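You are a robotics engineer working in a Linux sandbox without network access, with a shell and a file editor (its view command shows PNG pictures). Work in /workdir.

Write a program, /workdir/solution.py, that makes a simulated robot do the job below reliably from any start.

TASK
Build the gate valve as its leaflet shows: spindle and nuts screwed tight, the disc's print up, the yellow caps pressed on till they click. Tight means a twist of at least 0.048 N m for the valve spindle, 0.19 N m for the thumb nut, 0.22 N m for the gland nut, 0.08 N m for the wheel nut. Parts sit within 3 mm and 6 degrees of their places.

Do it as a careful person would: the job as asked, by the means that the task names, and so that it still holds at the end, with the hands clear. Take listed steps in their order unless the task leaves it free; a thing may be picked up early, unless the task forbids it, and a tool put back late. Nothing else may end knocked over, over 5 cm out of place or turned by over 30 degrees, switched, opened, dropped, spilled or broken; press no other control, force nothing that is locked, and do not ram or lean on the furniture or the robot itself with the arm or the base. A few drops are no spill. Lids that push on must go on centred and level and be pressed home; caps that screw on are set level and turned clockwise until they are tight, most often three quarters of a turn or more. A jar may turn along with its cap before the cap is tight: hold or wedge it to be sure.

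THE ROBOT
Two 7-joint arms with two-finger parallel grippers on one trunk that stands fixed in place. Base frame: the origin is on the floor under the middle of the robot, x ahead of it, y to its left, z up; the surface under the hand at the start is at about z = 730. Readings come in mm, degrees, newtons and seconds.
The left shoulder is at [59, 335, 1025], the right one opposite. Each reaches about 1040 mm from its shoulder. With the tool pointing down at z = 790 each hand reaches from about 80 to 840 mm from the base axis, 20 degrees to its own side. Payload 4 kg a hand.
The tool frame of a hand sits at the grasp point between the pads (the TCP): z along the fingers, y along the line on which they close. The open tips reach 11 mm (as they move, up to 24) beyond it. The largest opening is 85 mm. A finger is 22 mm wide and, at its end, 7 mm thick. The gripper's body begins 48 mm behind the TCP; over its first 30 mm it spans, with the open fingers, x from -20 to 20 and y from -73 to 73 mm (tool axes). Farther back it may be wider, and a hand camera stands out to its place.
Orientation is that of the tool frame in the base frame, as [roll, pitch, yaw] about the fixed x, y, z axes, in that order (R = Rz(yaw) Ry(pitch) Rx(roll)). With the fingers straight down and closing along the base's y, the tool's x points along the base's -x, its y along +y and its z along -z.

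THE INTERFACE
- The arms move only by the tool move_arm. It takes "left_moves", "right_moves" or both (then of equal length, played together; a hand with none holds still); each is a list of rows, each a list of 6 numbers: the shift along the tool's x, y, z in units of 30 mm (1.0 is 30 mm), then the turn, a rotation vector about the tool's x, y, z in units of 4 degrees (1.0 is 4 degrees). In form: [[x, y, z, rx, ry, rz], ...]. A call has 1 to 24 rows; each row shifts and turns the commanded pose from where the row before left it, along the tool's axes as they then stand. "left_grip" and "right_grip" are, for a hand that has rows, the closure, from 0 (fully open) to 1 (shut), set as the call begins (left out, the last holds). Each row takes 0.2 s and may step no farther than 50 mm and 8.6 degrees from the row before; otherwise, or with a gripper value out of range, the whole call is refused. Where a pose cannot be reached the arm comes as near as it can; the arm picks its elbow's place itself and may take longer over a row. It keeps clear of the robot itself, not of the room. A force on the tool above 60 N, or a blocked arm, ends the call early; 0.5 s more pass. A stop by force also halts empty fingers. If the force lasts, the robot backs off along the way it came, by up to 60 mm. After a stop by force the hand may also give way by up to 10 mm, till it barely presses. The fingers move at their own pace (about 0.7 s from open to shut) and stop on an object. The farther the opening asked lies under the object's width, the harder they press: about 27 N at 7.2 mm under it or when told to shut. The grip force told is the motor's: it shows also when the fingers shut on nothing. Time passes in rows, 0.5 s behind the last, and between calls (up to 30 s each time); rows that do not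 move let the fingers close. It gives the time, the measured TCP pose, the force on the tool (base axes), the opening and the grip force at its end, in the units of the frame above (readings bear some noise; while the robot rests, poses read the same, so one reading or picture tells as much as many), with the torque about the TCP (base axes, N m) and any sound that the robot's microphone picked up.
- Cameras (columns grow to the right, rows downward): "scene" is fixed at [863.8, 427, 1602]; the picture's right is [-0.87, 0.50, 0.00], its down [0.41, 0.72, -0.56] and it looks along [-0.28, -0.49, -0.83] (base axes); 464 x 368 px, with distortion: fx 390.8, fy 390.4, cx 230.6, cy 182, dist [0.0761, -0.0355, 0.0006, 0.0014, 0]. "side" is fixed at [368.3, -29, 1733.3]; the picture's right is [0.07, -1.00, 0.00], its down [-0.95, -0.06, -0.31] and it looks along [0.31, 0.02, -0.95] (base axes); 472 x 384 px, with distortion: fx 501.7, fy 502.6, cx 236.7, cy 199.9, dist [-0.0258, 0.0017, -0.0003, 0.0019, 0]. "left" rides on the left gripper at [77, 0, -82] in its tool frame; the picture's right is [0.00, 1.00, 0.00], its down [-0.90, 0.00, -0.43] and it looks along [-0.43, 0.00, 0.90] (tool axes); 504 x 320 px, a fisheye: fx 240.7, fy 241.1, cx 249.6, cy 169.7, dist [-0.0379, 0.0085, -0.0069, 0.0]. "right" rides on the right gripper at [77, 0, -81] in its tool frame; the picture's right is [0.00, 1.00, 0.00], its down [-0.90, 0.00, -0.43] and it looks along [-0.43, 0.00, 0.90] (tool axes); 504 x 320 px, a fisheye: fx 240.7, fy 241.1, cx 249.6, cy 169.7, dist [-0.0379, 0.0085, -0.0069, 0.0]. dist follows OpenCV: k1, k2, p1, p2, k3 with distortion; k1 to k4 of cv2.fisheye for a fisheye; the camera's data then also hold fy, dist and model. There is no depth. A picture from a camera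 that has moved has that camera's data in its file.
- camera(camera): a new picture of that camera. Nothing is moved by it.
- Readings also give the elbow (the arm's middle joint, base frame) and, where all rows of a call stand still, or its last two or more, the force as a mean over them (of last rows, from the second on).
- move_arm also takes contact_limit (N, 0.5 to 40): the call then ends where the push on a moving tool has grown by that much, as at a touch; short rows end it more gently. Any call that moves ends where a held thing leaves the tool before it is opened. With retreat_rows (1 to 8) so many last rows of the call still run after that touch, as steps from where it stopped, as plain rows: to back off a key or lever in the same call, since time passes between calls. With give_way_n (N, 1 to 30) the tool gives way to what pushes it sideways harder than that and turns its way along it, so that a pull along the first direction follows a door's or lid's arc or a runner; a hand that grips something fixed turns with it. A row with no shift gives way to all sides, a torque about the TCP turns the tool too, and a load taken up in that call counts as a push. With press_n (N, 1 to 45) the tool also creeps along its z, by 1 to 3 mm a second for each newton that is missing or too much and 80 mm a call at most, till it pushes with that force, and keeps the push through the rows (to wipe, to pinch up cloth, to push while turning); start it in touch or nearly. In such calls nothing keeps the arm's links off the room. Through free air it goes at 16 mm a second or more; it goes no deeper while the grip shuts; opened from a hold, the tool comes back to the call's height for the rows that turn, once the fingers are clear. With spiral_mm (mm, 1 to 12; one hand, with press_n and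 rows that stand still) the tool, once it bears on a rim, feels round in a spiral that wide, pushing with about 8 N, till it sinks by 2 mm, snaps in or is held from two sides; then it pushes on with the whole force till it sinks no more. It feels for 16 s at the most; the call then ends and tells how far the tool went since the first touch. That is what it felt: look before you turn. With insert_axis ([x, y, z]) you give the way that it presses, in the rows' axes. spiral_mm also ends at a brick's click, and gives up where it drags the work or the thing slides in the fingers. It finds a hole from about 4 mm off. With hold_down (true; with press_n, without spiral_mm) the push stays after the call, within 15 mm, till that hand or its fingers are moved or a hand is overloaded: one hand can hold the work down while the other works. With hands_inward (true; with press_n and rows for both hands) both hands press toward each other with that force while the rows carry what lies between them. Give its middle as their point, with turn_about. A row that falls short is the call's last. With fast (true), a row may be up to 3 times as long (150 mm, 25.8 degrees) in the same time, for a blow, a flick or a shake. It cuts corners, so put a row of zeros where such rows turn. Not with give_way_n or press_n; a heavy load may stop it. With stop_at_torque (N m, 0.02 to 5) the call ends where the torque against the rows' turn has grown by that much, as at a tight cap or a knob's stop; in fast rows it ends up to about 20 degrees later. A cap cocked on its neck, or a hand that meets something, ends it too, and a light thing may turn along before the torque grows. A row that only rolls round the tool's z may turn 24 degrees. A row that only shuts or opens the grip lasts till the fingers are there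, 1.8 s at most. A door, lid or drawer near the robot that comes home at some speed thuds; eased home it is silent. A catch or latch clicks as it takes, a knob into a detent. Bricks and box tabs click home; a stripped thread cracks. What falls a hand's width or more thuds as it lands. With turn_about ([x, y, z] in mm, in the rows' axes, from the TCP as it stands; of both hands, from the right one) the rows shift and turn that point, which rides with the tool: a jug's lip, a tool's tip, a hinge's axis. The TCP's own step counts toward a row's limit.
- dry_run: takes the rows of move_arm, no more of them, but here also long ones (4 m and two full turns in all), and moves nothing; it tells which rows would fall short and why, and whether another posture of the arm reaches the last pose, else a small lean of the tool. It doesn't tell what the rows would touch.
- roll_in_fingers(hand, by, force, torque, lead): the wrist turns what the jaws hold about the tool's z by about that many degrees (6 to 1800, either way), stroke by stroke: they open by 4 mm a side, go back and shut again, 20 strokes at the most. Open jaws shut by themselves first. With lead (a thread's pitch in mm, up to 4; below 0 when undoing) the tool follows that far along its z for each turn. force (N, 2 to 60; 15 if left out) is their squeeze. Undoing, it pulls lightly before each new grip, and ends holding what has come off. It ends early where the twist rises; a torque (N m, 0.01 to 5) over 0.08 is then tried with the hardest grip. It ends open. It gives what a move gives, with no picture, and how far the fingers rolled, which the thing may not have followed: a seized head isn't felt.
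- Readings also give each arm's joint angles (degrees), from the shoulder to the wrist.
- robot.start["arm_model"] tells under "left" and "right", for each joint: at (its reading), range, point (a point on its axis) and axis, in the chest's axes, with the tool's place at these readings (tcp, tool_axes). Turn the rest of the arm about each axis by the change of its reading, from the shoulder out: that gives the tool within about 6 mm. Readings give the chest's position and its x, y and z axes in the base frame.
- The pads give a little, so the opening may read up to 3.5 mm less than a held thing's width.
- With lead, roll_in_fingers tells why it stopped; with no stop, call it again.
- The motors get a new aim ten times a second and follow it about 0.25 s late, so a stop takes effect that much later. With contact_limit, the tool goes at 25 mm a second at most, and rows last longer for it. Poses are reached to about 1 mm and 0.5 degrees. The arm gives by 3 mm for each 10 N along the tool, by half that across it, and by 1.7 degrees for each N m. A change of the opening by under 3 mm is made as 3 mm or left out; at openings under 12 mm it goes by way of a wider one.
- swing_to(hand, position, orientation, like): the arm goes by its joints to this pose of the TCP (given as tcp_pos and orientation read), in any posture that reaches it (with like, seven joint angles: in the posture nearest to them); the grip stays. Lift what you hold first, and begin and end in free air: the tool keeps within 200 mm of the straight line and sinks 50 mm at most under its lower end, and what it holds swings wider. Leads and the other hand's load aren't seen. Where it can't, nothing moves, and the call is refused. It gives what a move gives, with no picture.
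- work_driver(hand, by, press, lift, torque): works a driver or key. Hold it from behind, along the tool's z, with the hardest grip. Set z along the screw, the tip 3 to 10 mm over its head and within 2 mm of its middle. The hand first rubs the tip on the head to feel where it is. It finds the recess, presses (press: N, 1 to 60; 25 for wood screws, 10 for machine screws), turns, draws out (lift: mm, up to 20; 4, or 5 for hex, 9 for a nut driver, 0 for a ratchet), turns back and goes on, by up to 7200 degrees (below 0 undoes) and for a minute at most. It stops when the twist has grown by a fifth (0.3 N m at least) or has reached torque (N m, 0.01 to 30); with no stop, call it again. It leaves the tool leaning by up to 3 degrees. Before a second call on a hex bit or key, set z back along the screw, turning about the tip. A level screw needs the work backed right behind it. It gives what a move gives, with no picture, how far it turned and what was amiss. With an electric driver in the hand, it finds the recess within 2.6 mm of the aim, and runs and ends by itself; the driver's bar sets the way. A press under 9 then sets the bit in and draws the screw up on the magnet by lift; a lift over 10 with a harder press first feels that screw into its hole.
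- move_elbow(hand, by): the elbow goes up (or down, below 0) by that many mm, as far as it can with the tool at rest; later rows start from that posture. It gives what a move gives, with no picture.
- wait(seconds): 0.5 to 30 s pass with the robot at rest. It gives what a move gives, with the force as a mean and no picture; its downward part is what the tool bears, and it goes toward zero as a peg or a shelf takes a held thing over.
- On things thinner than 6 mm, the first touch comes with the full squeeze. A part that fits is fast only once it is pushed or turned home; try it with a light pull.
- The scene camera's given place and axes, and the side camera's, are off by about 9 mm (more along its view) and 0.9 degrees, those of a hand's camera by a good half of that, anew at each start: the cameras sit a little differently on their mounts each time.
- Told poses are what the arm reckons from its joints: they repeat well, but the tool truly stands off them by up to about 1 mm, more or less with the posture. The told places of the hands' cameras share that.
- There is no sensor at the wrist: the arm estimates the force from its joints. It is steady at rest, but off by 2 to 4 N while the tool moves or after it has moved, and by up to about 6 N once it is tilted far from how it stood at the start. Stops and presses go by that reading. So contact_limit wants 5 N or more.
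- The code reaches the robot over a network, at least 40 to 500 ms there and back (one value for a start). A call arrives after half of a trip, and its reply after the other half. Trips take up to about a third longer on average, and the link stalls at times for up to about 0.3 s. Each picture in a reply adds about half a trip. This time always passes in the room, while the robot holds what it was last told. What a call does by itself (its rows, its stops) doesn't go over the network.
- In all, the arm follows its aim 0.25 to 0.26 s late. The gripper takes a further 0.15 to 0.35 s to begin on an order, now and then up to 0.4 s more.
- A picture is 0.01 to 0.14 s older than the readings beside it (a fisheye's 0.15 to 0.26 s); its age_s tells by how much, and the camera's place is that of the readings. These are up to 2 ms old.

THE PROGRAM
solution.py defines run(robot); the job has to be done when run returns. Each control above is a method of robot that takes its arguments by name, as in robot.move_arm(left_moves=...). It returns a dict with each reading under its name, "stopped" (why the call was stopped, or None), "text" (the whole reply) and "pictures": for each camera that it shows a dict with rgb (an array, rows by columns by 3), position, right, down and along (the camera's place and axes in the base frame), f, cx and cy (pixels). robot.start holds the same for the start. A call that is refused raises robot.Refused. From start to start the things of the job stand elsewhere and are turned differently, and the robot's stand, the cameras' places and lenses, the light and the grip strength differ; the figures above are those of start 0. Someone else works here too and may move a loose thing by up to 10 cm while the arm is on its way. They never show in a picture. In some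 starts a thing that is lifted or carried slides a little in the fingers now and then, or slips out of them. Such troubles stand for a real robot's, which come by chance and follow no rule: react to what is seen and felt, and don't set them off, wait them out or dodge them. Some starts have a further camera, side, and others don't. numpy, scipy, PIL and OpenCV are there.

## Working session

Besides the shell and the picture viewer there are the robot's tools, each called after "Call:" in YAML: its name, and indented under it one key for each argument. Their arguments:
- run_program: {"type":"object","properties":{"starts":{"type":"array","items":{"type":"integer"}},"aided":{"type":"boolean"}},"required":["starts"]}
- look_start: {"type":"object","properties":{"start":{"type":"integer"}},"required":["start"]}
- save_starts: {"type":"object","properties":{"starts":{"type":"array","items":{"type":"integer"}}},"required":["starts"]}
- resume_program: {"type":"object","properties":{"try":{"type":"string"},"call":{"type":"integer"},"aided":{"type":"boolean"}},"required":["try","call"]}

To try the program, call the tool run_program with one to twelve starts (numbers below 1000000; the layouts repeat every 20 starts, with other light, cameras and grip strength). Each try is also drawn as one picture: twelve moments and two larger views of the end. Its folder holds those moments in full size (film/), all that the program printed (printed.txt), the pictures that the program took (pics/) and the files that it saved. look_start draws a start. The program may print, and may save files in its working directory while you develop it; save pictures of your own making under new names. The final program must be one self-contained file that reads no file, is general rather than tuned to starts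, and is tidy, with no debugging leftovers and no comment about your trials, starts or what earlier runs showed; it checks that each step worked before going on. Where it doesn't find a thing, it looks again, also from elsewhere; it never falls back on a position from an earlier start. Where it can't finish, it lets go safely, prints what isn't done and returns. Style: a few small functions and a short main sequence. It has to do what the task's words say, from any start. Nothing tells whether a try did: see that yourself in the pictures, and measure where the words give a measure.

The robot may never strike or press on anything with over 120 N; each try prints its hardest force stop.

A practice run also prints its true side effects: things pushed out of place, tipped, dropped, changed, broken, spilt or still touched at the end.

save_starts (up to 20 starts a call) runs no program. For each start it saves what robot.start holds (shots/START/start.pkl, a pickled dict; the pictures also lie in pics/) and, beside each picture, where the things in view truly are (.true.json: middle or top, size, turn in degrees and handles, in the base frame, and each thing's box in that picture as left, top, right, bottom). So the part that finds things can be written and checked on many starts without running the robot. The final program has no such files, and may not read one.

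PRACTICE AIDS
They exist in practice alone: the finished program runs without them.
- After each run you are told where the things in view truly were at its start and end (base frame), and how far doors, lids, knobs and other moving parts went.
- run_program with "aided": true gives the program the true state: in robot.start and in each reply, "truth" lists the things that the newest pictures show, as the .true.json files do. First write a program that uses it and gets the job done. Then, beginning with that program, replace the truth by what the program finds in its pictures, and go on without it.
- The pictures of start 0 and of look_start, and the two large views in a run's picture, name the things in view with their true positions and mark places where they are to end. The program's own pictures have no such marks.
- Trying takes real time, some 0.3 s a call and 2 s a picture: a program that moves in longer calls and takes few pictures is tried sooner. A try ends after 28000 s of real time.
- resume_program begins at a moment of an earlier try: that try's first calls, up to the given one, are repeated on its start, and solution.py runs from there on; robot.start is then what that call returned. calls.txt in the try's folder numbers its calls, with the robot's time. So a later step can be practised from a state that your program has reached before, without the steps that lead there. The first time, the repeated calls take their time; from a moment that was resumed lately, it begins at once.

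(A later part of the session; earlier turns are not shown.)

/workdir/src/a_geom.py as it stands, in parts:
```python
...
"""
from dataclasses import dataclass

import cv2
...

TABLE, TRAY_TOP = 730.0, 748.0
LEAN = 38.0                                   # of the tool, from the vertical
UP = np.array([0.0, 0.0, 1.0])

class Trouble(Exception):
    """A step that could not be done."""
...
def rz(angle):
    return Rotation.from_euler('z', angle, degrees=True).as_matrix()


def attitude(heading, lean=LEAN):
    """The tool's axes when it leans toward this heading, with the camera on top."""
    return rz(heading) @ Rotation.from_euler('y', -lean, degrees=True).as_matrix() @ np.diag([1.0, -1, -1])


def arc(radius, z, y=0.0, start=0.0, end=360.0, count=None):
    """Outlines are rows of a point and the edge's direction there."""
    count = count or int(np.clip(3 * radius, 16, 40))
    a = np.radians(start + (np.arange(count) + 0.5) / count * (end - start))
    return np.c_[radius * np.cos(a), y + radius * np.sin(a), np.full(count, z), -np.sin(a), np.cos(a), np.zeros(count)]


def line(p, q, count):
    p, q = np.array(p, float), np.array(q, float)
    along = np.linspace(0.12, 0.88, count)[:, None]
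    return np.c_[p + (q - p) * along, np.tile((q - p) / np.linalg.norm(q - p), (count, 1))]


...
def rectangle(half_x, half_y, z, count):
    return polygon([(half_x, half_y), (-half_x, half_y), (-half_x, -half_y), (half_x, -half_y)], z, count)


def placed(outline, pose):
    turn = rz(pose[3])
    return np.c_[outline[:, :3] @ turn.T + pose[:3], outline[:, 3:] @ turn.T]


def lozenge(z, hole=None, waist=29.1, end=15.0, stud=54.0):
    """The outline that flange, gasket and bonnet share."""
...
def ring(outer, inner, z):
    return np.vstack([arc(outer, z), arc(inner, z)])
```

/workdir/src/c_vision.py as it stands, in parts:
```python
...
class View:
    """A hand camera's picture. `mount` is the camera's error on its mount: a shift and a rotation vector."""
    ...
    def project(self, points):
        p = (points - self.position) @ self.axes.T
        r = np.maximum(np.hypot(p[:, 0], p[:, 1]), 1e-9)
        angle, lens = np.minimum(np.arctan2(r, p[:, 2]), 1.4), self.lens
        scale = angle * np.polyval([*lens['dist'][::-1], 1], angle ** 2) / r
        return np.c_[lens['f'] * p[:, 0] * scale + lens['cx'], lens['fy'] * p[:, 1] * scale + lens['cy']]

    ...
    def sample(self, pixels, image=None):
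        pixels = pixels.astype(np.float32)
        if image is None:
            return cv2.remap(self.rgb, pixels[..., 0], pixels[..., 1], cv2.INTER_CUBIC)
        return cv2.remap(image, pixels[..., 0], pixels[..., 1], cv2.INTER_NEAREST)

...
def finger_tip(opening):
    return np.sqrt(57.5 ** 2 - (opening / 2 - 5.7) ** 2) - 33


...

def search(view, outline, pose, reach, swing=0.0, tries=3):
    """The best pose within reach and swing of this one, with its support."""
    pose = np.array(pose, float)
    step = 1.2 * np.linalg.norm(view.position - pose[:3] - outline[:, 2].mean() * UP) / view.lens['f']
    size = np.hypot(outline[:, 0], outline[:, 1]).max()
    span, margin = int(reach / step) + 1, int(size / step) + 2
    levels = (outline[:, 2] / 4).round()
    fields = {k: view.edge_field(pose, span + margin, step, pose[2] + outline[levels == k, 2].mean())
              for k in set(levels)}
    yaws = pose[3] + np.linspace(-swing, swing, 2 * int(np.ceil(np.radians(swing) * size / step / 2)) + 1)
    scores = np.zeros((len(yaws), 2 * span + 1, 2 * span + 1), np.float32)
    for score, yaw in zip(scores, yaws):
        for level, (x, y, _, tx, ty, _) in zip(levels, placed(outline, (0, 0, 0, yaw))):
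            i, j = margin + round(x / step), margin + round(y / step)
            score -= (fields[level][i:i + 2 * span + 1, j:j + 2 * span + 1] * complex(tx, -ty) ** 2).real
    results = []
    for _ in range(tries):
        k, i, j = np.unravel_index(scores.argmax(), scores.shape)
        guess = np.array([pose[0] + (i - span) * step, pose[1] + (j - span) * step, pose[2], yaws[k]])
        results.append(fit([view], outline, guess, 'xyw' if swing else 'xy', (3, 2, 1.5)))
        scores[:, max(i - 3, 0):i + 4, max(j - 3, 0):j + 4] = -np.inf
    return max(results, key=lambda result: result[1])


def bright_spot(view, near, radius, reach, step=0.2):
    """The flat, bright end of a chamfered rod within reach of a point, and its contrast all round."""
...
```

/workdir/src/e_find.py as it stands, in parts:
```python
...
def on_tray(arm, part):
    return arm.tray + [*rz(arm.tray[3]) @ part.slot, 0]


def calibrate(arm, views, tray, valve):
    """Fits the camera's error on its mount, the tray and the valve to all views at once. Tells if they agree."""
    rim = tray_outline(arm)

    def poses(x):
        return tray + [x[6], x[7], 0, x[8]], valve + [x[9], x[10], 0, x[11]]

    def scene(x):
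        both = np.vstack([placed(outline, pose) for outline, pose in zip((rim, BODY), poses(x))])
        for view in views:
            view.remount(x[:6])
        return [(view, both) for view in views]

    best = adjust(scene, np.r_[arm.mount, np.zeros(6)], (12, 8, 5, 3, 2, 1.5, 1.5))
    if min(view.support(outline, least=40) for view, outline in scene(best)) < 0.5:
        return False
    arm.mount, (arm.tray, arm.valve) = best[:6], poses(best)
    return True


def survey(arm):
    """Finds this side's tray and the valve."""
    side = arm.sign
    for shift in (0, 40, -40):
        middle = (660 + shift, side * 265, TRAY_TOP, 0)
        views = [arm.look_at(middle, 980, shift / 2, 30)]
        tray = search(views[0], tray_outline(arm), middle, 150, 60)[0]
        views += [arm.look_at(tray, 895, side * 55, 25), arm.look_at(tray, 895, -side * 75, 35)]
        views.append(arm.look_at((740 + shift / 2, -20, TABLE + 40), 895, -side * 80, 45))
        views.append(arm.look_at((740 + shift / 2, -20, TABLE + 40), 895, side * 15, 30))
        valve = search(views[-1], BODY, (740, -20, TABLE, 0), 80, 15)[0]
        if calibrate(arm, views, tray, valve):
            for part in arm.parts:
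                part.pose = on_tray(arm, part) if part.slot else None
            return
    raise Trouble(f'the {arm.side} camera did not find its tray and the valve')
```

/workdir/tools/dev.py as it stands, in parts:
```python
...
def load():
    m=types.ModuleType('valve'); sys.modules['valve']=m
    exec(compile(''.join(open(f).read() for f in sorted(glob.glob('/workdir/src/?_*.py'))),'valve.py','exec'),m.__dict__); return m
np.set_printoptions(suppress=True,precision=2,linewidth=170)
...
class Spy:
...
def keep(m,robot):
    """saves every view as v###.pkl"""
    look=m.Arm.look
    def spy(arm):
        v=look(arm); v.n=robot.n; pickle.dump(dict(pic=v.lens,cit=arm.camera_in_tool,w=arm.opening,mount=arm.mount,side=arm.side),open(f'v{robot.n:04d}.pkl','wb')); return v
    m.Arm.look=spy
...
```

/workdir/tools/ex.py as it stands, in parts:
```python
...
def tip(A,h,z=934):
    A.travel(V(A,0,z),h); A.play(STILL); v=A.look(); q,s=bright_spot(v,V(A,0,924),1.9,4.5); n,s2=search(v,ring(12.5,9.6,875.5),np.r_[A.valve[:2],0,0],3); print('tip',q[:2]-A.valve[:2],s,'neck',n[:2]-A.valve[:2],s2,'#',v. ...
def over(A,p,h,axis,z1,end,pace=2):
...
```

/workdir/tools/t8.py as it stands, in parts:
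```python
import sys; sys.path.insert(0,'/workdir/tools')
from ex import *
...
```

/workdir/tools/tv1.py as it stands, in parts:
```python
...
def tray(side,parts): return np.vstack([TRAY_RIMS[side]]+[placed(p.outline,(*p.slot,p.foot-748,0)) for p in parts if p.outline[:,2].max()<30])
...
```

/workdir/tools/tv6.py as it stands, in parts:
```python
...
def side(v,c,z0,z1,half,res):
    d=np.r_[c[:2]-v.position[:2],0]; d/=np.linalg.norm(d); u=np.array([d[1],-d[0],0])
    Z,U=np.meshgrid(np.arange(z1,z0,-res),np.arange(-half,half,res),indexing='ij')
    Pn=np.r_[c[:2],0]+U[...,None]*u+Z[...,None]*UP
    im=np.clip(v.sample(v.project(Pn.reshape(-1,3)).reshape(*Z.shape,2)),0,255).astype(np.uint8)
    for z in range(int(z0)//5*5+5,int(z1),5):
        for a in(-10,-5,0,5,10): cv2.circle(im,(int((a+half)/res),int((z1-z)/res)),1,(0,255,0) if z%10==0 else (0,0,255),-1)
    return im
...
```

View /workdir/view/m.png

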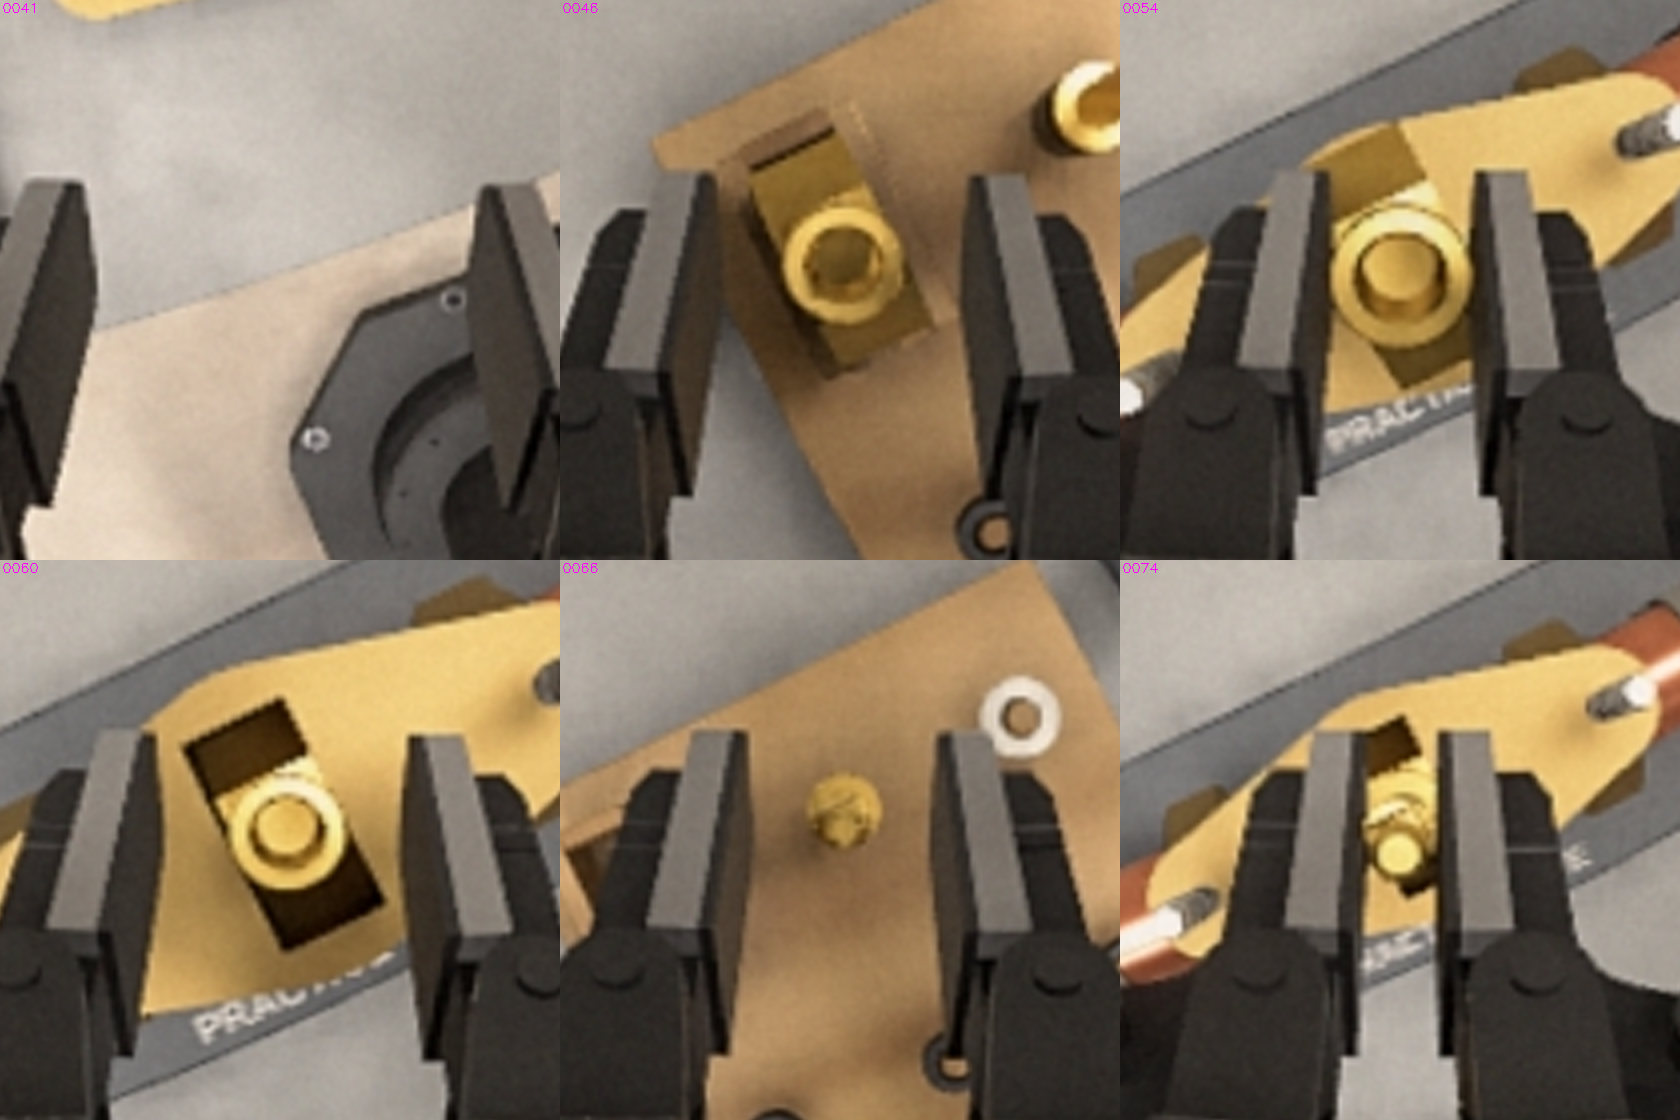

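```bash
cd /workdir; cp -r src /tmp/src_old; python3 - <<'E'
import re
a=open('src/a_geom.py').read()
a=a.replace('''TABLE, TRAY_TOP = 730.0, 748.0
''','''TABLE, TRAY_TOP = 730.0, 748.0
STUD_TOP, NECK_TOP, SPINDLE_TOP = 846.0, 875.5, 924.0
''')
a=a.replace('''def attitude(''','''def wrap(angle, period, middle=0.0):
    return (angle - middle + period / 2) % period - period / 2 + middle


def attitude(''')
open('src/a_geom.py','w').write(a)
c=open('src/c_vision.py').read()
c=c.replace('''def search(view, outline, pose, reach, swing=0.0, tries=3):
    """The best pose within reach and swing of this one, with its support."""''','''def candidates(view, outline, pose, reach, swing, count):
    """Likely poses within reach and swing of this one, each with its support."""''')
c=c.replace("for _ in range(tries):","for _ in range(count):")
c=c.replace('''    return max(results, key=lambda result: result[1])
''','''    return results


def search(view, outline, pose, reach, swing=0.0):
    """The best of them that has stayed within reach."""
    return max(((found, support * (np.linalg.norm(found - pose, np.inf) < reach + swing + 2))
                for found, support in candidates(view, outline, pose, reach, swing, 3)), key=lambda result: result[1])
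''')
open('src/c_vision.py','w').write(c)
E
cat > src/b_parts.py <<'E'
# ---------------------------------------------------------------- the kit

@dataclass(eq=False)
class Part:
    """Heights count from the part's foot."""
    name: str
    outline: np.ndarray                       # its edges as seen from above
    width: float                              # between the pads
    height: float
    grip: float                               # the height at which it is held
    slot: tuple = None                        # its place on its tray: x, y and the height of its foot
    swing: float = 0.0                        # half the turn after which its outline repeats; 0 if that is round
    keyed: bool = False                       # whether its yaw on the valve matters
    pose: np.ndarray = None                   # where it was last seen; None once it is on the valve


def wheel_outline():
    sixth = np.vstack([line((25.2, -11, 4.5), (25.2, 11, 4.5), 8),
                       line((2.1, 9, 4.5), (2.1, 17, 4.5), 3), line((-2.1, 9, 4.5), (-2.1, 17, 4.5), 3)])
    return np.vstack([placed(sixth, (0, 0, 0, yaw)) for yaw in range(0, 360, 60)])


BODY = np.vstack([lozenge(76, waist=29.4, end=15.3, stud=54.4), rectangle(20.5, 10, 76, 6), rectangle(50.2, 130.8, 5, 14)])
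WEDGE, NECK, GLAND = ring(9.1, 6, 74), ring(12.5, 9.6, 65), ring(11.2, 5.3, 13)
GASKET = np.vstack([lozenge(3, 4.4), arc(20.4, 3)])
CAP = np.vstack([arc(7.5, 12), arc(4.1, 15)])
TRAY_RIMS = {'left': rectangle(124.7, 84.7, 0, 18), 'right': rectangle(109.7, 79.7, 0, 18)}


def make_kit():
    """The parts of each side."""
    left = [
        Part('wedge', WEDGE, 18.5, 74, 66, (81.5, 55, -0.5), keyed=True),
        Part('spindle', arc(9, 28), 10, 118, 84, (85, -5, 0), keyed=True),
        Part('gasket', GASKET, 58, 3, 1.5, (-75, 0, 9), 90, True),
        Part('thrust washer', ring(10.9, 5.6, 3), 21.5, 3, 1.5, (85, -58, 8)),
        *[Part(f'packing ring {k}', ring(9, 5.8, 6), 18, 6, 3.5, (8, y, 6)) for k, y in ((1, -54), (2, 0), (3, 54))],
        Part('bonnet', np.vstack([lozenge(8, 4.4), NECK]), 25.5, 65, 58, None, 90, True)]
    right = [
        *[Part(f'washer {k}', ring(8.8, 4.5, 2), 18, 2, 1.2, (x, 54, 8)) for k, x in ((1, 30), (2, 85))],
        *[Part(f'thumb nut {k}', ring(12.2, 4.1, 14), 25, 14, 9, (x, 0, 0)) for k, x in ((1, 30), (2, 85))],
        *[Part(f'cap {k}', CAP, 15, 15, 9, (x, -54, 0)) for k, x in ((1, 30), (2, 85))],
        Part('gland', GLAND, 23, 13, 12, (-25, 54, 0)),
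        Part('gland nut', ring(16.4, 6, 21), 34, 21, 14, (-80, 30, 0)),
        Part('disc', ring(13.8, 3.4, 2), 28, 2, 1.2, (-25, 0, 8)),
        Part('wheel nut', arc(9.7, 12), 20, 12, 9, (-25, -54, 0)),
        Part('handwheel', wheel_outline(), 52, 9, 7.4, None, 30, True)]
    return {'left': left, 'right': right}


E
cat > src/d_arm.py <<'E'
# ---------------------------------------------------------------- moving

POSTURE = [30, 35, 10, 90, 0, 20, 0]          # joint angles with the elbow up and the wrist unwound
STILL = [[0.0] * 6]
CRUISE = 985.0                                # a height well over the finished valve
CORNER = 6.7                                  # how far the pads' lowest corner is under the pinch point


def pinch_at(width):
    """The point between the pads, in the tool frame, that holds a part."""
    return np.array([-6.0, 0.0, finger_tip(width) - 4.6])


class Arm:
    """One arm, steered by a point of its tool, with its camera and what it has measured in its own readings."""

    def __init__(self, robot, side, parts):
        self.robot, self.side, self.sign = robot, side, 1 if side == 'left' else -1
        self.read(robot.start)
        self.aim = self.tcp, self.axes
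        self.point, self.load, self.parked = pinch_at(20), None, False
        self.parts, self.mount, self.tray, self.valve = parts, np.zeros(6), None, None
        self.camera_places = []
        self.note_camera(robot.start['pictures'][side])

    def read(self, reply):
        self.reply = reply
        self.tcp, self.opening = np.array(reply[self.side + '_tcp_pos']), reply[self.side + '_gripper_width']
        self.axes = Rotation.from_euler('xyz', reply[self.side + '_orientation'], degrees=True).as_matrix()

    @property
    def at(self):
        return self.tcp + self.axes @ self.point

    @property
    def heading(self):
        return np.degrees(np.arctan2(self.axes[0, 1], -self.axes[1, 1]))

    def on_valve(self, y, z):
        return np.r_[(self.valve[:3] + rz(self.valve[3]) @ [0, y, 0])[:2], z, self.valve[3]]

    def rows_to(self, goal, axes=None, pace=45.0, turn_pace=8.4):
        """The rows that take the point straight to the goal, at so many mm and degrees a row."""
        tcp, begin = self.aim
        start, goal = tcp + begin @ self.point, np.array(goal[:3], float)
        turn = np.zeros(3) if axes is None else Rotation.from_matrix(begin.T @ axes).as_rotvec(degrees=True)
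        count = int(np.ceil(max(np.linalg.norm(goal - start) / pace, np.linalg.norm(turn) / turn_pace, 1)))
        rows = []
        for share in np.arange(1, count + 1) / count:
            axes = begin @ Rotation.from_rotvec(turn * share, degrees=True).as_matrix()
            tcp = start + (goal - start) * share - axes @ self.point
            rows.append([*((tcp - self.aim[0]) @ self.aim[1] / 30).tolist(), *(turn / count / 4).tolist()])
            self.aim = tcp, axes
        return rows

    def play(self, rows, opening=None, contact=None):
        """Plays rows. Tells if a touch of `contact` newtons ended them."""
        how = {} if contact is None else {'contact_limit': contact}
        if opening is not None:
            how[self.side + '_grip'] = float(np.clip(1 - opening / 85, 0, 1))
        self.parked, self.heard = False, ''
        for first in range(0, len(rows), 24):
            self.read(self.robot.move_arm(**{self.side + '_moves': rows[first:first + 24]}, **how))
            self.heard += self.reply['text'].partition('heard:')[2]
            if self.reply['stopped']:
                break
        tcp, axes = self.aim
        trust = 1.0 if self.reply['stopped'] or np.linalg.norm(self.tcp - tcp) > 2.5 else 0.4
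        off = Rotation.from_matrix(self.axes @ axes.T).as_rotvec()
        self.aim = tcp + trust * (self.tcp - tcp), Rotation.from_rotvec(trust * off).as_matrix() @ axes
        self.check(may_stop=contact is not None)
        return bool(self.reply['stopped'])

    def check(self, may_stop=False):
        if self.load and self.opening < self.load.width - 4:
            lost, self.load = self.load, None
            raise Trouble(f'the {lost.name} slipped out of the fingers')
        if self.reply['stopped'] and not may_stop:
            raise Trouble(f'the {self.side} arm was stopped')

    def move(self, goal, heading=None, pace=45.0, **how):
        return self.play(self.rows_to(goal, None if heading is None else attitude(heading), pace), **how)

    def grip(self, opening):
        if opening:
            self.load = None
        self.play(STILL, opening)

    def lower(self, goal, pace=2.0, contact=9):
        """Goes down to the goal, or till something holds the hand up. Gives the height reached."""
        before = np.inf
        while self.move(goal, pace=pace, contact=contact) and self.at[2] < before - 1:
            before, pace = self.at[2], min(pace, 2.0)
        return self.at[2]

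    def swing(self, goal, axes):
        """Goes through free air by the joints, which keeps the wrist from winding up."""
        tcp = np.array(goal, float) - axes @ self.point
        angles = Rotation.from_matrix(axes).as_euler('xyz', degrees=True)
        try:
            self.read(self.robot.swing_to(hand=self.side, position=tcp.tolist(), orientation=angles.tolist(), like=POSTURE))
        except self.robot.Refused:
            self.play(self.rows_to(goal, axes))
            return
        self.aim = (self.tcp, self.axes) if self.reply['stopped'] else (tcp, axes)
        self.check()

    def travel(self, goal, heading, opening=None):
        """Goes up, across over everything, and down to the goal."""
        high, axes = np.array([goal[0], goal[1], CRUISE]), attitude(heading)
        rows = self.rows_to(np.r_[self.at[:2], CRUISE]) if self.at[2] < CRUISE - 20 else []
        self.play(rows + self.rows_to(high, axes))
        self.swing(high, axes)
        self.play(self.rows_to(goal) + STILL, opening)

    def park(self):
        if not self.parked:
            self.travel([520, self.sign * 340, CRUISE], 0)
            self.parked = True

    def note_camera(self, picture):
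        """Keeps the median of the camera's told place in the tool frame: its position and its axes."""
        told = [picture['position'] - self.tcp] + [picture[k] for k in ('right', 'down', 'along')]
        self.camera_places.append(np.array(told) @ self.axes)
        place = np.median(self.camera_places, axis=0)
        self.camera_in_tool = place[0], place[1:]

    def look(self):
        picture = self.robot.camera(camera=self.side)['pictures'][self.side]
        self.note_camera(picture)
        return View(picture, self.camera_in_tool, self.opening, self.mount)

    def look_at(self, target, height, heading, lean):
        """A picture with the fingers at that height and the target clear of them."""
        axes = attitude(heading, lean)
        position, camera_axes = self.camera_in_tool
        sight, lens = axes @ (camera_axes[2] - 0.15 * camera_axes[1]), axes @ (position - self.point)
        goal = np.array(target[:3]) - lens + sight * (height + lens[2] - target[2]) / sight[2]
        rows = self.rows_to(np.r_[self.at[:2], height]) if self.at[2] < height - 20 else []
        self.play(rows + self.rows_to(goal, axes) + STILL)
        return self.look()


E
python3 - <<'E'
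e=open('/workdir/src/e_find.py').read()
e=e.replace('''    side = arm.sign
    for shift in (0, 40, -40):''','''    side = arm.sign
    arm.grip(50)
    for shift in (0, 40, -40):''')
e=e.replace("part.pose = on_tray(arm, part) if part.slot else None","part.pose = on_tray(arm, part) if part.slot else np.array([600, side * 75 - 35, TABLE, 0])")
e=e.rstrip()+'''


def floor_under(arm, pose):
    """The height of what a loose part stands on there: the tray or the table."""
    on_it = abs((pose - arm.tray)[:3] @ rz(arm.tray[3]))[:2] < TRAY_RIMS[arm.side][:, :2].max(0)
    return TRAY_TOP if on_it.all() else TABLE


def find(arm, part, ruled_out):
    """Looks for a part around the place where it was last seen, then all over this arm's side."""
    taken = [p.pose for p in arm.parts if p is not part and p.pose is not None and p.slot] + ruled_out
    spots = [part.pose[:2], arm.tray[:2], (600, -20), (810, arm.sign * 150), (600, arm.sign * 400)]
    arm.grip(60)
    for (x, y), heading in zip(spots, (-20, 10, -20, -10, 10)):
        arm.play(arm.rows_to(np.r_[arm.at[:2], CRUISE]))
        arm.look_at((x, y, TABLE), CRUISE, arm.sign * heading, 25) if False else None
        view = arm.look_at((x, y, TABLE), 945 if np.hypot(x - 740, y + 20) < 90 else 885, arm.sign * heading, 25)
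        found = [(pose, support) for z in (TABLE, TRAY_TOP)
                 for pose, support in candidates(view, part.outline, (x, y, z, 0), 130, part.swing, 10)
                 if support > 0.6 and floor_under(arm, pose) == z
                 and all(np.linalg.norm((pose - other)[:2]) > 10 for other in taken)]
        if found:
            return max(found, key=lambda result: result[1])[0]
    raise Trouble(f'the {part.name} was not found')


def square_yaw(view, pose):
    """Of the handwheel's three like yaws, the one along which the sides of its square hole lie."""
    def redder_at_sides(yaw):
        points = placed(arc(4.6, 9, start=-22.5, end=337.5, count=8), [*pose[:3], yaw])
        red, green, _ = view.sample(view.project(points[:, :3])[None])[0].T
        return (red - green)[::2].mean() - (red - green)[1::2].mean()
    return max(pose[3] + np.array([0, 60, 120]), key=redder_at_sides)


'''
open('/workdir/src/e_find.py','w').write(e)
E
```

```text
(no output)
```

```bash
cd /workdir; python3 - <<'E'
e=open('src/e_find.py').read()
e=e.replace("part.pose = on_tray(arm, part) if part.slot else np.array([600, side * 75 - 35, TABLE, 0])","part.pose = on_tray(arm, part) if part.slot else None")
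i=e.index('def find(arm'); j=e.index('def square_yaw')
e=e[:i]+'''def find(arm, part, ruled_out):
    """Looks for a part around the place where it was last seen, then all over this arm's side."""
    taken = [p.pose for p in arm.parts if p is not part and p.pose is not None] + ruled_out
    spots = [] if part.pose is None else [part.pose[:2]]
    spots += [(600, arm.sign * 75 - 20), arm.tray[:2], (810, arm.sign * 130 - 20), (620, arm.sign * 400)]
    arm.grip(60)
    for k, (x, y) in enumerate(spots):
        near_valve = np.hypot(x - arm.valve[0], y - arm.valve[1]) < 110
        view = arm.look_at((x, y, TABLE), 945 if near_valve else 885, arm.sign * (10 if k % 2 else -20), 25)
        found = [(pose, support) for z in (TABLE, TRAY_TOP)
                 for pose, support in candidates(view, part.outline, (x, y, z, 0), 130, part.swing, 10)
                 if support > 0.55 and floor_under(arm, pose) == z
                 and all(np.linalg.norm((pose - other)[:2]) > 10 for other in taken)]
        if found:
            return max(found, key=lambda result: result[1])[0]
    raise Trouble(f'the {part.name} was not found')


'''+e[j:]
open('src/e_find.py','w').write(e)
d=open('src/d_arm.py').read()
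d=d.replace('''        rows = self.rows_to(np.r_[self.at[:2], height]) if self.at[2] < height - 20 else []
        self.play(rows + self.rows_to(goal, axes) + STILL)
''','''        self.cross(goal, axes, max(height, SPINDLE_TOP + 21))
        self.play(self.rows_to(goal) + STILL)
''')
d=d.replace('''    def travel(self, goal, heading, opening=None):
        """Goes up, across over everything, and down to the goal."""
        high, axes = np.array([goal[0], goal[1], CRUISE]), attitude(heading)
        rows = self.rows_to(np.r_[self.at[:2], CRUISE]) if self.at[2] < CRUISE - 20 else []
        self.play(rows + self.rows_to(high, axes))
        self.swing(high, axes)
''','''    def cross(self, goal, axes, height):
        rows = self.rows_to([*self.at[:2], height]) if self.at[2] < height - 10 else []
        self.play(rows + self.rows_to([*goal[:2], height], axes))

    def travel(self, goal, heading, opening=None):
        """Goes up, across over everything, and down to the goal."""
        self.cross(goal, attitude(heading), CRUISE)
        self.swing([*goal[:2], CRUISE], attitude(heading))
''')
open('src/d_arm.py','w').write(d)
E
cat > src/f_skills.py <<'E'
# ---------------------------------------------------------------- handling

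ASIDE = [(r * np.cos(a), r * np.sin(a), 0) for r in (1.2, 2.4) for a in np.radians(range(0, 360, 60))]


def turns(*angles):
    return [(0, 0, sign * angle) for angle in angles for sign in (-1, 1)]


def grips(arm, part, headings):
    """The ways to take a part, best first: the hand's heading now, and over the valve."""
    if part.keyed:
        ways = [(wrap(part.pose[3] + h, 180, -30 * arm.sign), h) for h in headings]
        return sorted(ways, key=lambda way: abs(way[0] + 30 * arm.sign))
    return [(-arm.sign * h, headings[0]) for h in (20, 45, -5, 70, 95)]


def room(arm, part, heading):
    """How far the open fingers keep from the other things when they take a part at this heading."""
    things = [(p.outline, p.pose) for p in arm.parts if p is not part and p.pose is not None]
    things += [(TRAY_RIMS[arm.side], arm.tray), (BODY, arm.valve)]
    points = np.vstack([placed(*thing)[:, :3] for thing in things])
    ahead, aside, up = ((points - part.pose[:3] - (part.grip - CORNER) * UP) @ rz(heading)).T
    return min(np.maximum(abs(aside) - part.width / 2 - 15 - 0.3 * up, (0.8 * abs(ahead) - up) / 1.3).min(), 5)


def approach(arm, part, headings):
    """Brings the open hand over a part and sees it from close by. Gives the heading for the valve."""
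    ruled_out, lost = [], part.pose is None
    for attempt in range(5):
        if lost:
            part.pose = find(arm, part, ruled_out)
        heading, _ = max(grips(arm, part, headings), key=lambda way: room(arm, part, way[0]))
        hover = part.pose[:3] + UP * max(part.height + 16, 36)
        arm.travel(hover + 45 * UP, heading, part.width + 13)
        arm.lower(hover, 5, 15)
        view = arm.look()
        pose, support = search(view, part.outline, part.pose, 7, min(part.swing, 10))
        if support > 0.55:
            part.pose = np.r_[pose[:3], square_yaw(view, pose) if part.name == 'handwheel' else pose[3]]
            return max(grips(arm, part, headings), key=lambda way: room(arm, part, way[0]))
        ruled_out += [part.pose] * lost
        lost = True
    raise Trouble(f'the {part.name} was not seen from close by')


def fetch(arm, part, headings):
    """Takes a part and steers by its foot from then on. Gives the heading for the valve."""
    arm.point = pinch_at(part.width)
    heading, later = approach(arm, part, headings)
    grip = part.pose[:3] + UP * max(part.grip, floor_under(arm, part.pose) + CORNER + 0.3 - part.pose[2])
    arm.move([*grip[:2], arm.at[2]], heading)
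    arm.lower(grip + 5 * UP, 4, 12)
    if arm.lower(grip) > grip[2] + 3:
        raise Trouble(f'the fingers did not get down to the {part.name}')
    arm.grip(0)
    if abs(arm.opening - part.width) > 2:
        raise Trouble(f'the fingers missed the {part.name}')
    arm.point, arm.load = (part.pose[:3] - arm.tcp) @ arm.axes * [1, 0, 1], part
    arm.move(arm.at + UP * (14 if part.height < 70 else 36), pace=4)
    return later


def see_in_hand(arm, part, heading):
    """Measures where the load sits in the fingers. Gives the heading that squares it to the valve."""
    if part.name == 'spindle':
        return heading
    view = arm.look()
    turning = part.swing == 90
    expected = np.r_[view.tcp + view.tool_axes @ arm.point, arm.heading - heading]
    pose, support = search(view, part.outline, expected, 4, 5 * turning)
    if support < 0.4:
        return heading
    arm.point = (pose[:3] - view.tcp) @ view.tool_axes
    return heading - (pose - expected)[3]


def feel_down(arm, top, bottom, heading, probes):
    """Lowers the load from top to bottom. Where it catches, it is eased and tried a little aside or turned."""
    def way(z, probe=(0, 0)):
        return [*(bottom + (top - bottom) * (z - bottom[2]) / (top[2] - bottom[2]))[:2] + probe[:2], z]
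    slack = min((top[2] - bottom[2]) / 2, 5)
    arm.move(way(top[2] + 3), heading)
    z = arm.lower(way(max(top[2] - 5, bottom[2] - 2)), 1)
    while z > bottom[2] + slack:
        if z > top[2] - 3 or (z := arm.lower(way(bottom[2] - 2), 3)) > bottom[2] + slack:
            for probe in probes:
                arm.move(way(z + 2.5, probe), heading + probe[2])
                if arm.lower(way(z - 5, probe), 1) < z - 3:
                    heading, z = heading + probe[2], arm.at[2]
                    break
            else:
                raise Trouble(f'the {arm.load.name} does not go on')
    arm.lower(way(bottom[2] - 2), 1) if z > bottom[2] + 1 else None


def put_back(arm):
    """Frees the hand, setting what it holds down where it came from."""
    part = arm.load
    if part:
        heading = grips(arm, part, [arm.heading])[0][0]
        arm.move([*arm.at[:2], max(arm.at[2], SPINDLE_TOP + 10)], pace=5)
        arm.travel(part.pose[:3] + 40 * UP, heading)
        arm.lower(part.pose[:3] - UP)
    arm.grip(min(max(arm.opening, 10) + 12, 85))
    arm.point = pinch_at(arm.opening)
    arm.move([*arm.at[:2], CRUISE])


def touch(arm, at, heading, gap=13, force=9):
    """Sets the fingertips down on a face, either side of the rod through it. Gives the height where they stop."""
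    arm.point = np.array([-11, 0, finger_tip(gap)])
    arm.move(at[:3] + 12 * UP, heading)
    arm.grip(gap)
    height = arm.lower(at[:3] - UP * (1 + force / 4), 1, force)
    arm.move(arm.at + 12 * UP)
    return height


def stroke(arm, part, centre, sweep, sink=0.0, turn_pace=8.4):
    """Grips a part, turns it clockwise about its upright axis, lets go and turns back."""
    arm.play(STILL * 4 + arm.rows_to(centre - sink * UP, attitude(sweep[1]), turn_pace=turn_pace), 0)
    held = abs(arm.opening - part.width) < 2.5
    arm.play(STILL * 4 + arm.rows_to(centre - sink * UP, attitude(sweep[0])), part.width + 9)
    if not held:
        raise Trouble(f'the fingers lost the {part.name}')


E
cat > src/g_steps.py <<'E'
# ---------------------------------------------------------------- the steps

@dataclass
class Step:
    """A part's way onto the valve, in heights of its foot: it finds its way in at `entry`, is lowered to `rest`
    and ends at `seat`."""
    side: str
    name: str
    fasten: callable
    y: float                                  # along the valve, from the spindle
    entry: float
    rest: float
    seat: float
    headings: tuple                           # of the hand
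    guide: tuple = None                       # the outline and the height of what centres the way's lower end
    thread: tuple = None                      # pitch, turning hand, its headings from and to, slow strokes


def take_aim(arm, step, heading):
    """Looks down on a part's place, with the hand as it will hold it. Gives the two ends of its way."""
    top, bottom = arm.on_valve(step.y, step.entry)[:3], arm.on_valve(step.y, step.rest)[:3]
    for above in (10, 25):
        arm.travel([*top[:2], max(step.entry, STUD_TOP) + above], heading, 45)
        view, seen = arm.look(), True
        if step.entry in (STUD_TOP, SPINDLE_TOP):
            top[:2] = bottom[:2] = (spot := bright_spot(view, top, 3.0 if step.y else 1.9, 4.5))[0][:2]
            seen = spot[1] > 12
        if step.guide:
            pose, support = search(view, step.guide[0], arm.on_valve(0, step.guide[1]), 3)
            bottom[:2], seen = pose[:2], seen and support > 0.4
            if step.entry < STUD_TOP:
                top[:2] = pose[:2]
        if seen:
            return top, bottom
    raise Trouble(f'the place for the {step.name} is not as it should be')


def put_on(arm, part, step):
    """Fetches a part and lowers it to its rest, still held. Gives the two ends of its way."""
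    arm.point = pinch_at(part.width)
    ways = {heading: take_aim(arm, step, heading) for heading in step.headings}
    heading = fetch(arm, part, step.headings)
    top, bottom = ways[heading]
    if part.name == 'wedge':
        top, bottom = top - [2.3, 0, 0], bottom - [0.5, 0, 0]
    heading += arm.valve[3] * part.keyed
    arm.travel(top + 8 * UP, heading)
    heading = see_in_hand(arm, part, heading)
    probes = turns(2, 4) * part.keyed + ASIDE + turns(*range(7, 47, 3)) * (part.name == 'handwheel')
    feel_down(arm, top, bottom, heading, probes)
    part.pose = None
    return bottom


def let_go(arm, part):
    arm.grip(part.width + 12)
    arm.point = pinch_at(part.width)


def check_seat(arm, part, step):
    """Sees from above that a part lies on its seat."""
    arm.play(arm.rows_to([*arm.at[:2], max(step.entry, step.seat + part.height, STUD_TOP) + 12]) + STILL)
    if search(arm.look(), part.outline, arm.on_valve(step.y, step.seat), 3, 6 * bool(part.swing))[1] < 0.35:
        print(f'the {part.name} is not seen on its seat')


def lay(arms, part, step, axis):
    let_go(arms[step.side], part)
    check_seat(arms[step.side], part, step)


def pack(arms, part, step, axis):
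    """Lets a ring drop into the bonnet's neck, and pushes it in if it has stuck at the rim."""
    arm = arms[step.side]
    let_go(arm, part)
    if touch(arm, np.r_[axis[:2], NECK_TOP], arm.heading, force=12) > NECK_TOP + 3:
        print(f'the {part.name} sticks out of the neck')


def snap(arms, part, step, axis):
    """Presses a cap on till it clicks."""
    arm = arms[step.side]
    clicked = False
    for _ in range(5):
        arm.move(np.r_[axis[:2], (arm.aim[0] + arm.aim[1] @ arm.point)[2] - 3], pace=0.5)
        if clicked := bool(arm.heard):
            break
    let_go(arm, part)
    top = touch(arm, np.r_[axis[:2], step.seat + part.height], arm.heading, 0, 9 if clicked else 25)
    if not clicked and top > step.seat + part.height + 1:
        print(f'the {part.name} did not click')
    arm.grip(30)
    arm.point = pinch_at(part.width)
    check_seat(arm, part, step)


def screw(arms, part, step, axis):
    """Turns a part down its thread, feels that it is down, and tightens it till the pads slip."""
    arm = arms[step.side]
    pitch, side, sweep, slow = step.thread
    if side == step.side:
        arm.move(arm.at - 0.3 * UP, sweep[1])
    let_go(arm, part)
    if side != step.side:
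        arm.park()
        arm = arms[side]
        arm.point = pinch_at(part.width)
        axis = take_aim(arm, step, np.mean(sweep))[1]
        arm.grip(part.width + 9)
    foot, sink = step.rest, pitch * (sweep[0] - sweep[1]) / 360
    face = step.seat + (28 if part.name == 'spindle' else part.height)
    for _ in range(3):
        arm.move([*axis[:2], arm.at[2]], sweep[0])
        arm.move([*axis[:2], foot + part.grip], pace=10)
        for _ in range(int((foot - step.seat + pitch) / sink) + 1):
            stroke(arm, part, np.r_[axis[:2], foot + part.grip], sweep, min(sink, foot - step.seat))
            foot = max(foot - sink, step.seat)
        foot += touch(arm, np.r_[axis[:2], face], np.mean(sweep)) - face
        arm.grip(part.width + 9)
        arm.point = pinch_at(part.width)
        if foot < step.seat + 1.5:
            break
    else:
        raise Trouble(f'the {part.name} does not go down its thread')
    centre = np.r_[axis[:2], step.seat + part.grip]
    arm.move([*axis[:2], max(arm.at[2], centre[2])], sweep[0])
    arm.move(centre, pace=10)
    for _ in range(slow):
        stroke(arm, part, centre, sweep, turn_pace=1.9)


LEAFLET = [
    Step('left', 'wedge', lay, 0, 807, 750, 750, (-27,), (BODY, TABLE)),
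    Step('left', 'spindle', screw, 0, 824, 814, 806, (-25,), (WEDGE, 750), (2.0, 'left', (25, -80), 1)),
    Step('left', 'gasket', lay, 0, SPINDLE_TOP, 822, 807.5, (-90,), (BODY, TABLE)),
    Step('left', 'thrust washer', lay, 0, SPINDLE_TOP, 848, 834, (-27,)),
    Step('left', 'bonnet', lay, 0, SPINDLE_TOP, 810.5, 810.5, (-27,), (GASKET, 807.5)),
    Step('right', 'washer 1', lay, 54, STUD_TOP, 830, 820, (-18,)),
    Step('right', 'washer 2', lay, -54, STUD_TOP, 830, 820, (45,)),
    Step('right', 'thumb nut 1', screw, 54, STUD_TOP, 829.5, 822, (-18,), None, (1.25, 'left', (-8, -93), 5)),
    Step('right', 'thumb nut 2', screw, -54, STUD_TOP, 829.5, 822, (90,), None, (1.25, 'right', (90, 8), 5)),
    Step('right', 'cap 1', snap, 54, STUD_TOP, 840, 838.5, (-18,)),
    Step('right', 'cap 2', snap, -54, STUD_TOP, 840, 838.5, (45,)),
    *[Step('left', f'packing ring {k}', pack, 0, SPINDLE_TOP, 879.5, 846 + 6 * k, (-27,), (NECK, 810.5)) for k in (1, 2, 3)],
    Step('right', 'gland', lay, 0, SPINDLE_TOP, 870, 869.5, (20,), (NECK, 810.5)),
    Step('right', 'gland nut', screw, 0, SPINDLE_TOP, 872.5, 866.5, (90,), (GLAND, 869.5), (1.5, 'right', (90, -15), 3)),
    Step('right', 'handwheel', lay, 0, SPINDLE_TOP, 899.7, 899.7, (30, 90)),
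    Step('right', 'disc', lay, 0, SPINDLE_TOP, 915.5, 909, (20,)),
    Step('right', 'wheel nut', screw, 0, SPINDLE_TOP, 917, 911, (90,), None, (1.0, 'right', (90, -15), 2))]


def do(arms, step):
    """One step of the leaflet, begun afresh where it fails."""
    arm = arms[step.side]
    part = next(p for p in arm.parts if p.name == step.name)
    for other in arms.values():
        if other is not arm:
            other.park()
    for attempts_left in reversed(range(4)):
        try:
            axis = put_on(arm, part, step)
            break
        except Trouble as trouble:
            print(f'{trouble}; trying again' if attempts_left else trouble)
            put_back(arm)
    else:
        raise Trouble(f'the {part.name} could not be put on')
    step.fasten(arms, part, step, axis)


def run(robot):
    arms = {side: Arm(robot, side, parts) for side, parts in make_kit().items()}
    to_do = list(LEAFLET)
    try:
        for side in ('right', 'left'):
            for arm in arms.values():
                arm.park()
            survey(arms[side])
        while to_do:
            do(arms, to_do[0])
            to_do.pop(0)
    except (Trouble, robot.Refused) as trouble:
        print(f'Stopped: {trouble}. Not done: {", ".join(step.name for step in to_do)}.')
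    for arm in arms.values():
        if not arm.parked:
            put_back(arm)
            arm.park()
E
cat > tools/harness.py <<'E'
"""runs the sources with logging; RESUME=(run dir, step index) continues from a checkpoint"""
import sys; sys.path.insert(0,'/workdir/tools')
import dev,pickle,traceback,numpy as np,shutil,glob
def instrument(m,robot):
    out=open('trace.txt','w',buffering=1)
    def say(*a): print(f'#{robot.n} t{robot.t:.0f}',*a,file=out)
    m.print=lambda *a:(print(f'#{robot.n}',*a),say('PRINT',*a))
    dev.keep(m,robot)
    def wrap(owner,name,show):
        f=getattr(owner,name)
        def g(*a,**k):
            r=f(*a,**k)
            try: s=show(r,*a,**k)
            except Exception as e: s=f'(log error {e})'
            if s: say(name,s)
            return r
        setattr(owner,name,g)
    who=lambda:sys._getframe(3).f_code.co_name
    wrap(m,'search',lambda r,v,o,p,*a:f'{who()} v{v.n} d{r[0]-np.array(p,float)} s{r[1]:.2f}')
    wrap(m,'bright_spot',lambda r,v,p,*a:f'v{v.n} d{r[0][:2]-p[:2]} c{r[1]:.0f}')
    wrap(m,'find',lambda r,a,p,*x:f'{p.name} {r}')
    wrap(m,'calibrate',lambda r,a,*x:f'{r} mount{a.mount} tray{a.tray} valve{a.valve}')
    wrap(m,'touch',lambda r,a,at,*x,**k:f'{r-at[2]:+.1f} {a.heard}')
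    wrap(m,'fetch',lambda r,a,p,*x:f'{p.name} w{a.opening} h{a.heading:.0f} point{a.point} later{r}')
    wrap(m.Arm,'lower',lambda r,a,g,*x:f'{who()} z{r:.1f} ({r-g[2]:+.1f}) xy{a.at[:2]-np.array(g[:2])} F{np.array(a.reply[a.side+"_force"])}'+(' STOP' if a.reply['stopped'] else '') if who()!='approach' and (who()!='fetch' or a.reply['stopped']) else '')
    look=m.Arm.look
    def spy(arm):
        v=look(arm)
        if robot.truth: pickle.dump(robot.truth,open(f't{robot.n:04d}.pkl','wb'))
        return v
    m.Arm.look=spy
    do=m.do
    def logged(arms,step):
        k=m.LEAFLET.index(step) if step in m.LEAFLET else -1; k=ALL.index(step)
        rs=[a.robot for a in arms.values()]
        for a in arms.values(): a.robot=None; a.reply={q:v for q,v in a.reply.items() if q!='pictures'}
        pickle.dump((robot.n,arms),open(f'ck{k:02d}.pkl','wb'))
        for a in arms.values(): a.robot=robot
        say(f'==== {k} {step.name}'); do(arms,step)
    ALL=list(m.LEAFLET); m.do=logged
    return say
def main(robot,resume=None,upto=None):
    m=dev.load(); robot=dev.Spy(robot); say=instrument(m,robot)
    open('src.py','w').write(''.join(open(f).read() for f in sorted(glob.glob('/workdir/src/?_*.py'))))
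    if upto is not None: m.LEAFLET=m.LEAFLET[:upto]
    try:
        if resume is None: m.run(robot)
        else:
            robot.n,arms=pickle.load(open(f'/workdir/runs/{resume[0]}/ck{resume[1]:02d}.pkl','rb'))
            for a in arms.values(): a.robot=robot
            try:
                for s in m.LEAFLET[resume[1]:]: m.do(arms,s)
            except m.Trouble as e: m.print('Stopped',e)
            for a in arms.values():
                if not a.parked: m.put_back(a); a.park()
    except Exception: traceback.print_exc(file=sys.stdout)
    print(f'end #{robot.n} t{robot.t:.0f}')
E
cat > solution.py <<'E'
import sys; sys.path.insert(0,'/workdir/tools')
import harness
def run(robot): harness.main(robot, upto=2)
E
python3 -c "
import sys; sys.path.insert(0,'tools'); import dev; m=dev.load(); print(len(m.LEAFLET))"; python3 -m pyflakes --version 2>/dev/null; python3 --version
```

```text
19
Python 3.13.15
```

```bash
cd /workdir; python3 - <<'E'
g=open('src/g_steps.py').read()
g=g.replace("arm.on_valve(0, step.guide[1]), 3)","arm.on_valve(step.y, step.guide[1]), 3)")
g=g.replace("axis = take_aim(arm, step, np.mean(sweep))[1]","axis = take_aim(arm, replace(step, entry=step.rest, guide=(part.outline, step.rest)), np.mean(sweep))[1]")
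open('src/g_steps.py','w').write(g)
a=open('src/a_geom.py').read().replace("import dataclass\n","import dataclass, replace\n"); open('src/a_geom.py','w').write(a)
E
cat > solution.py <<'E'
import sys; sys.path.insert(0,'/workdir/tools')
import harness
def run(robot): harness.main(robot, upto=5)
E
```

```text
(no output)
```

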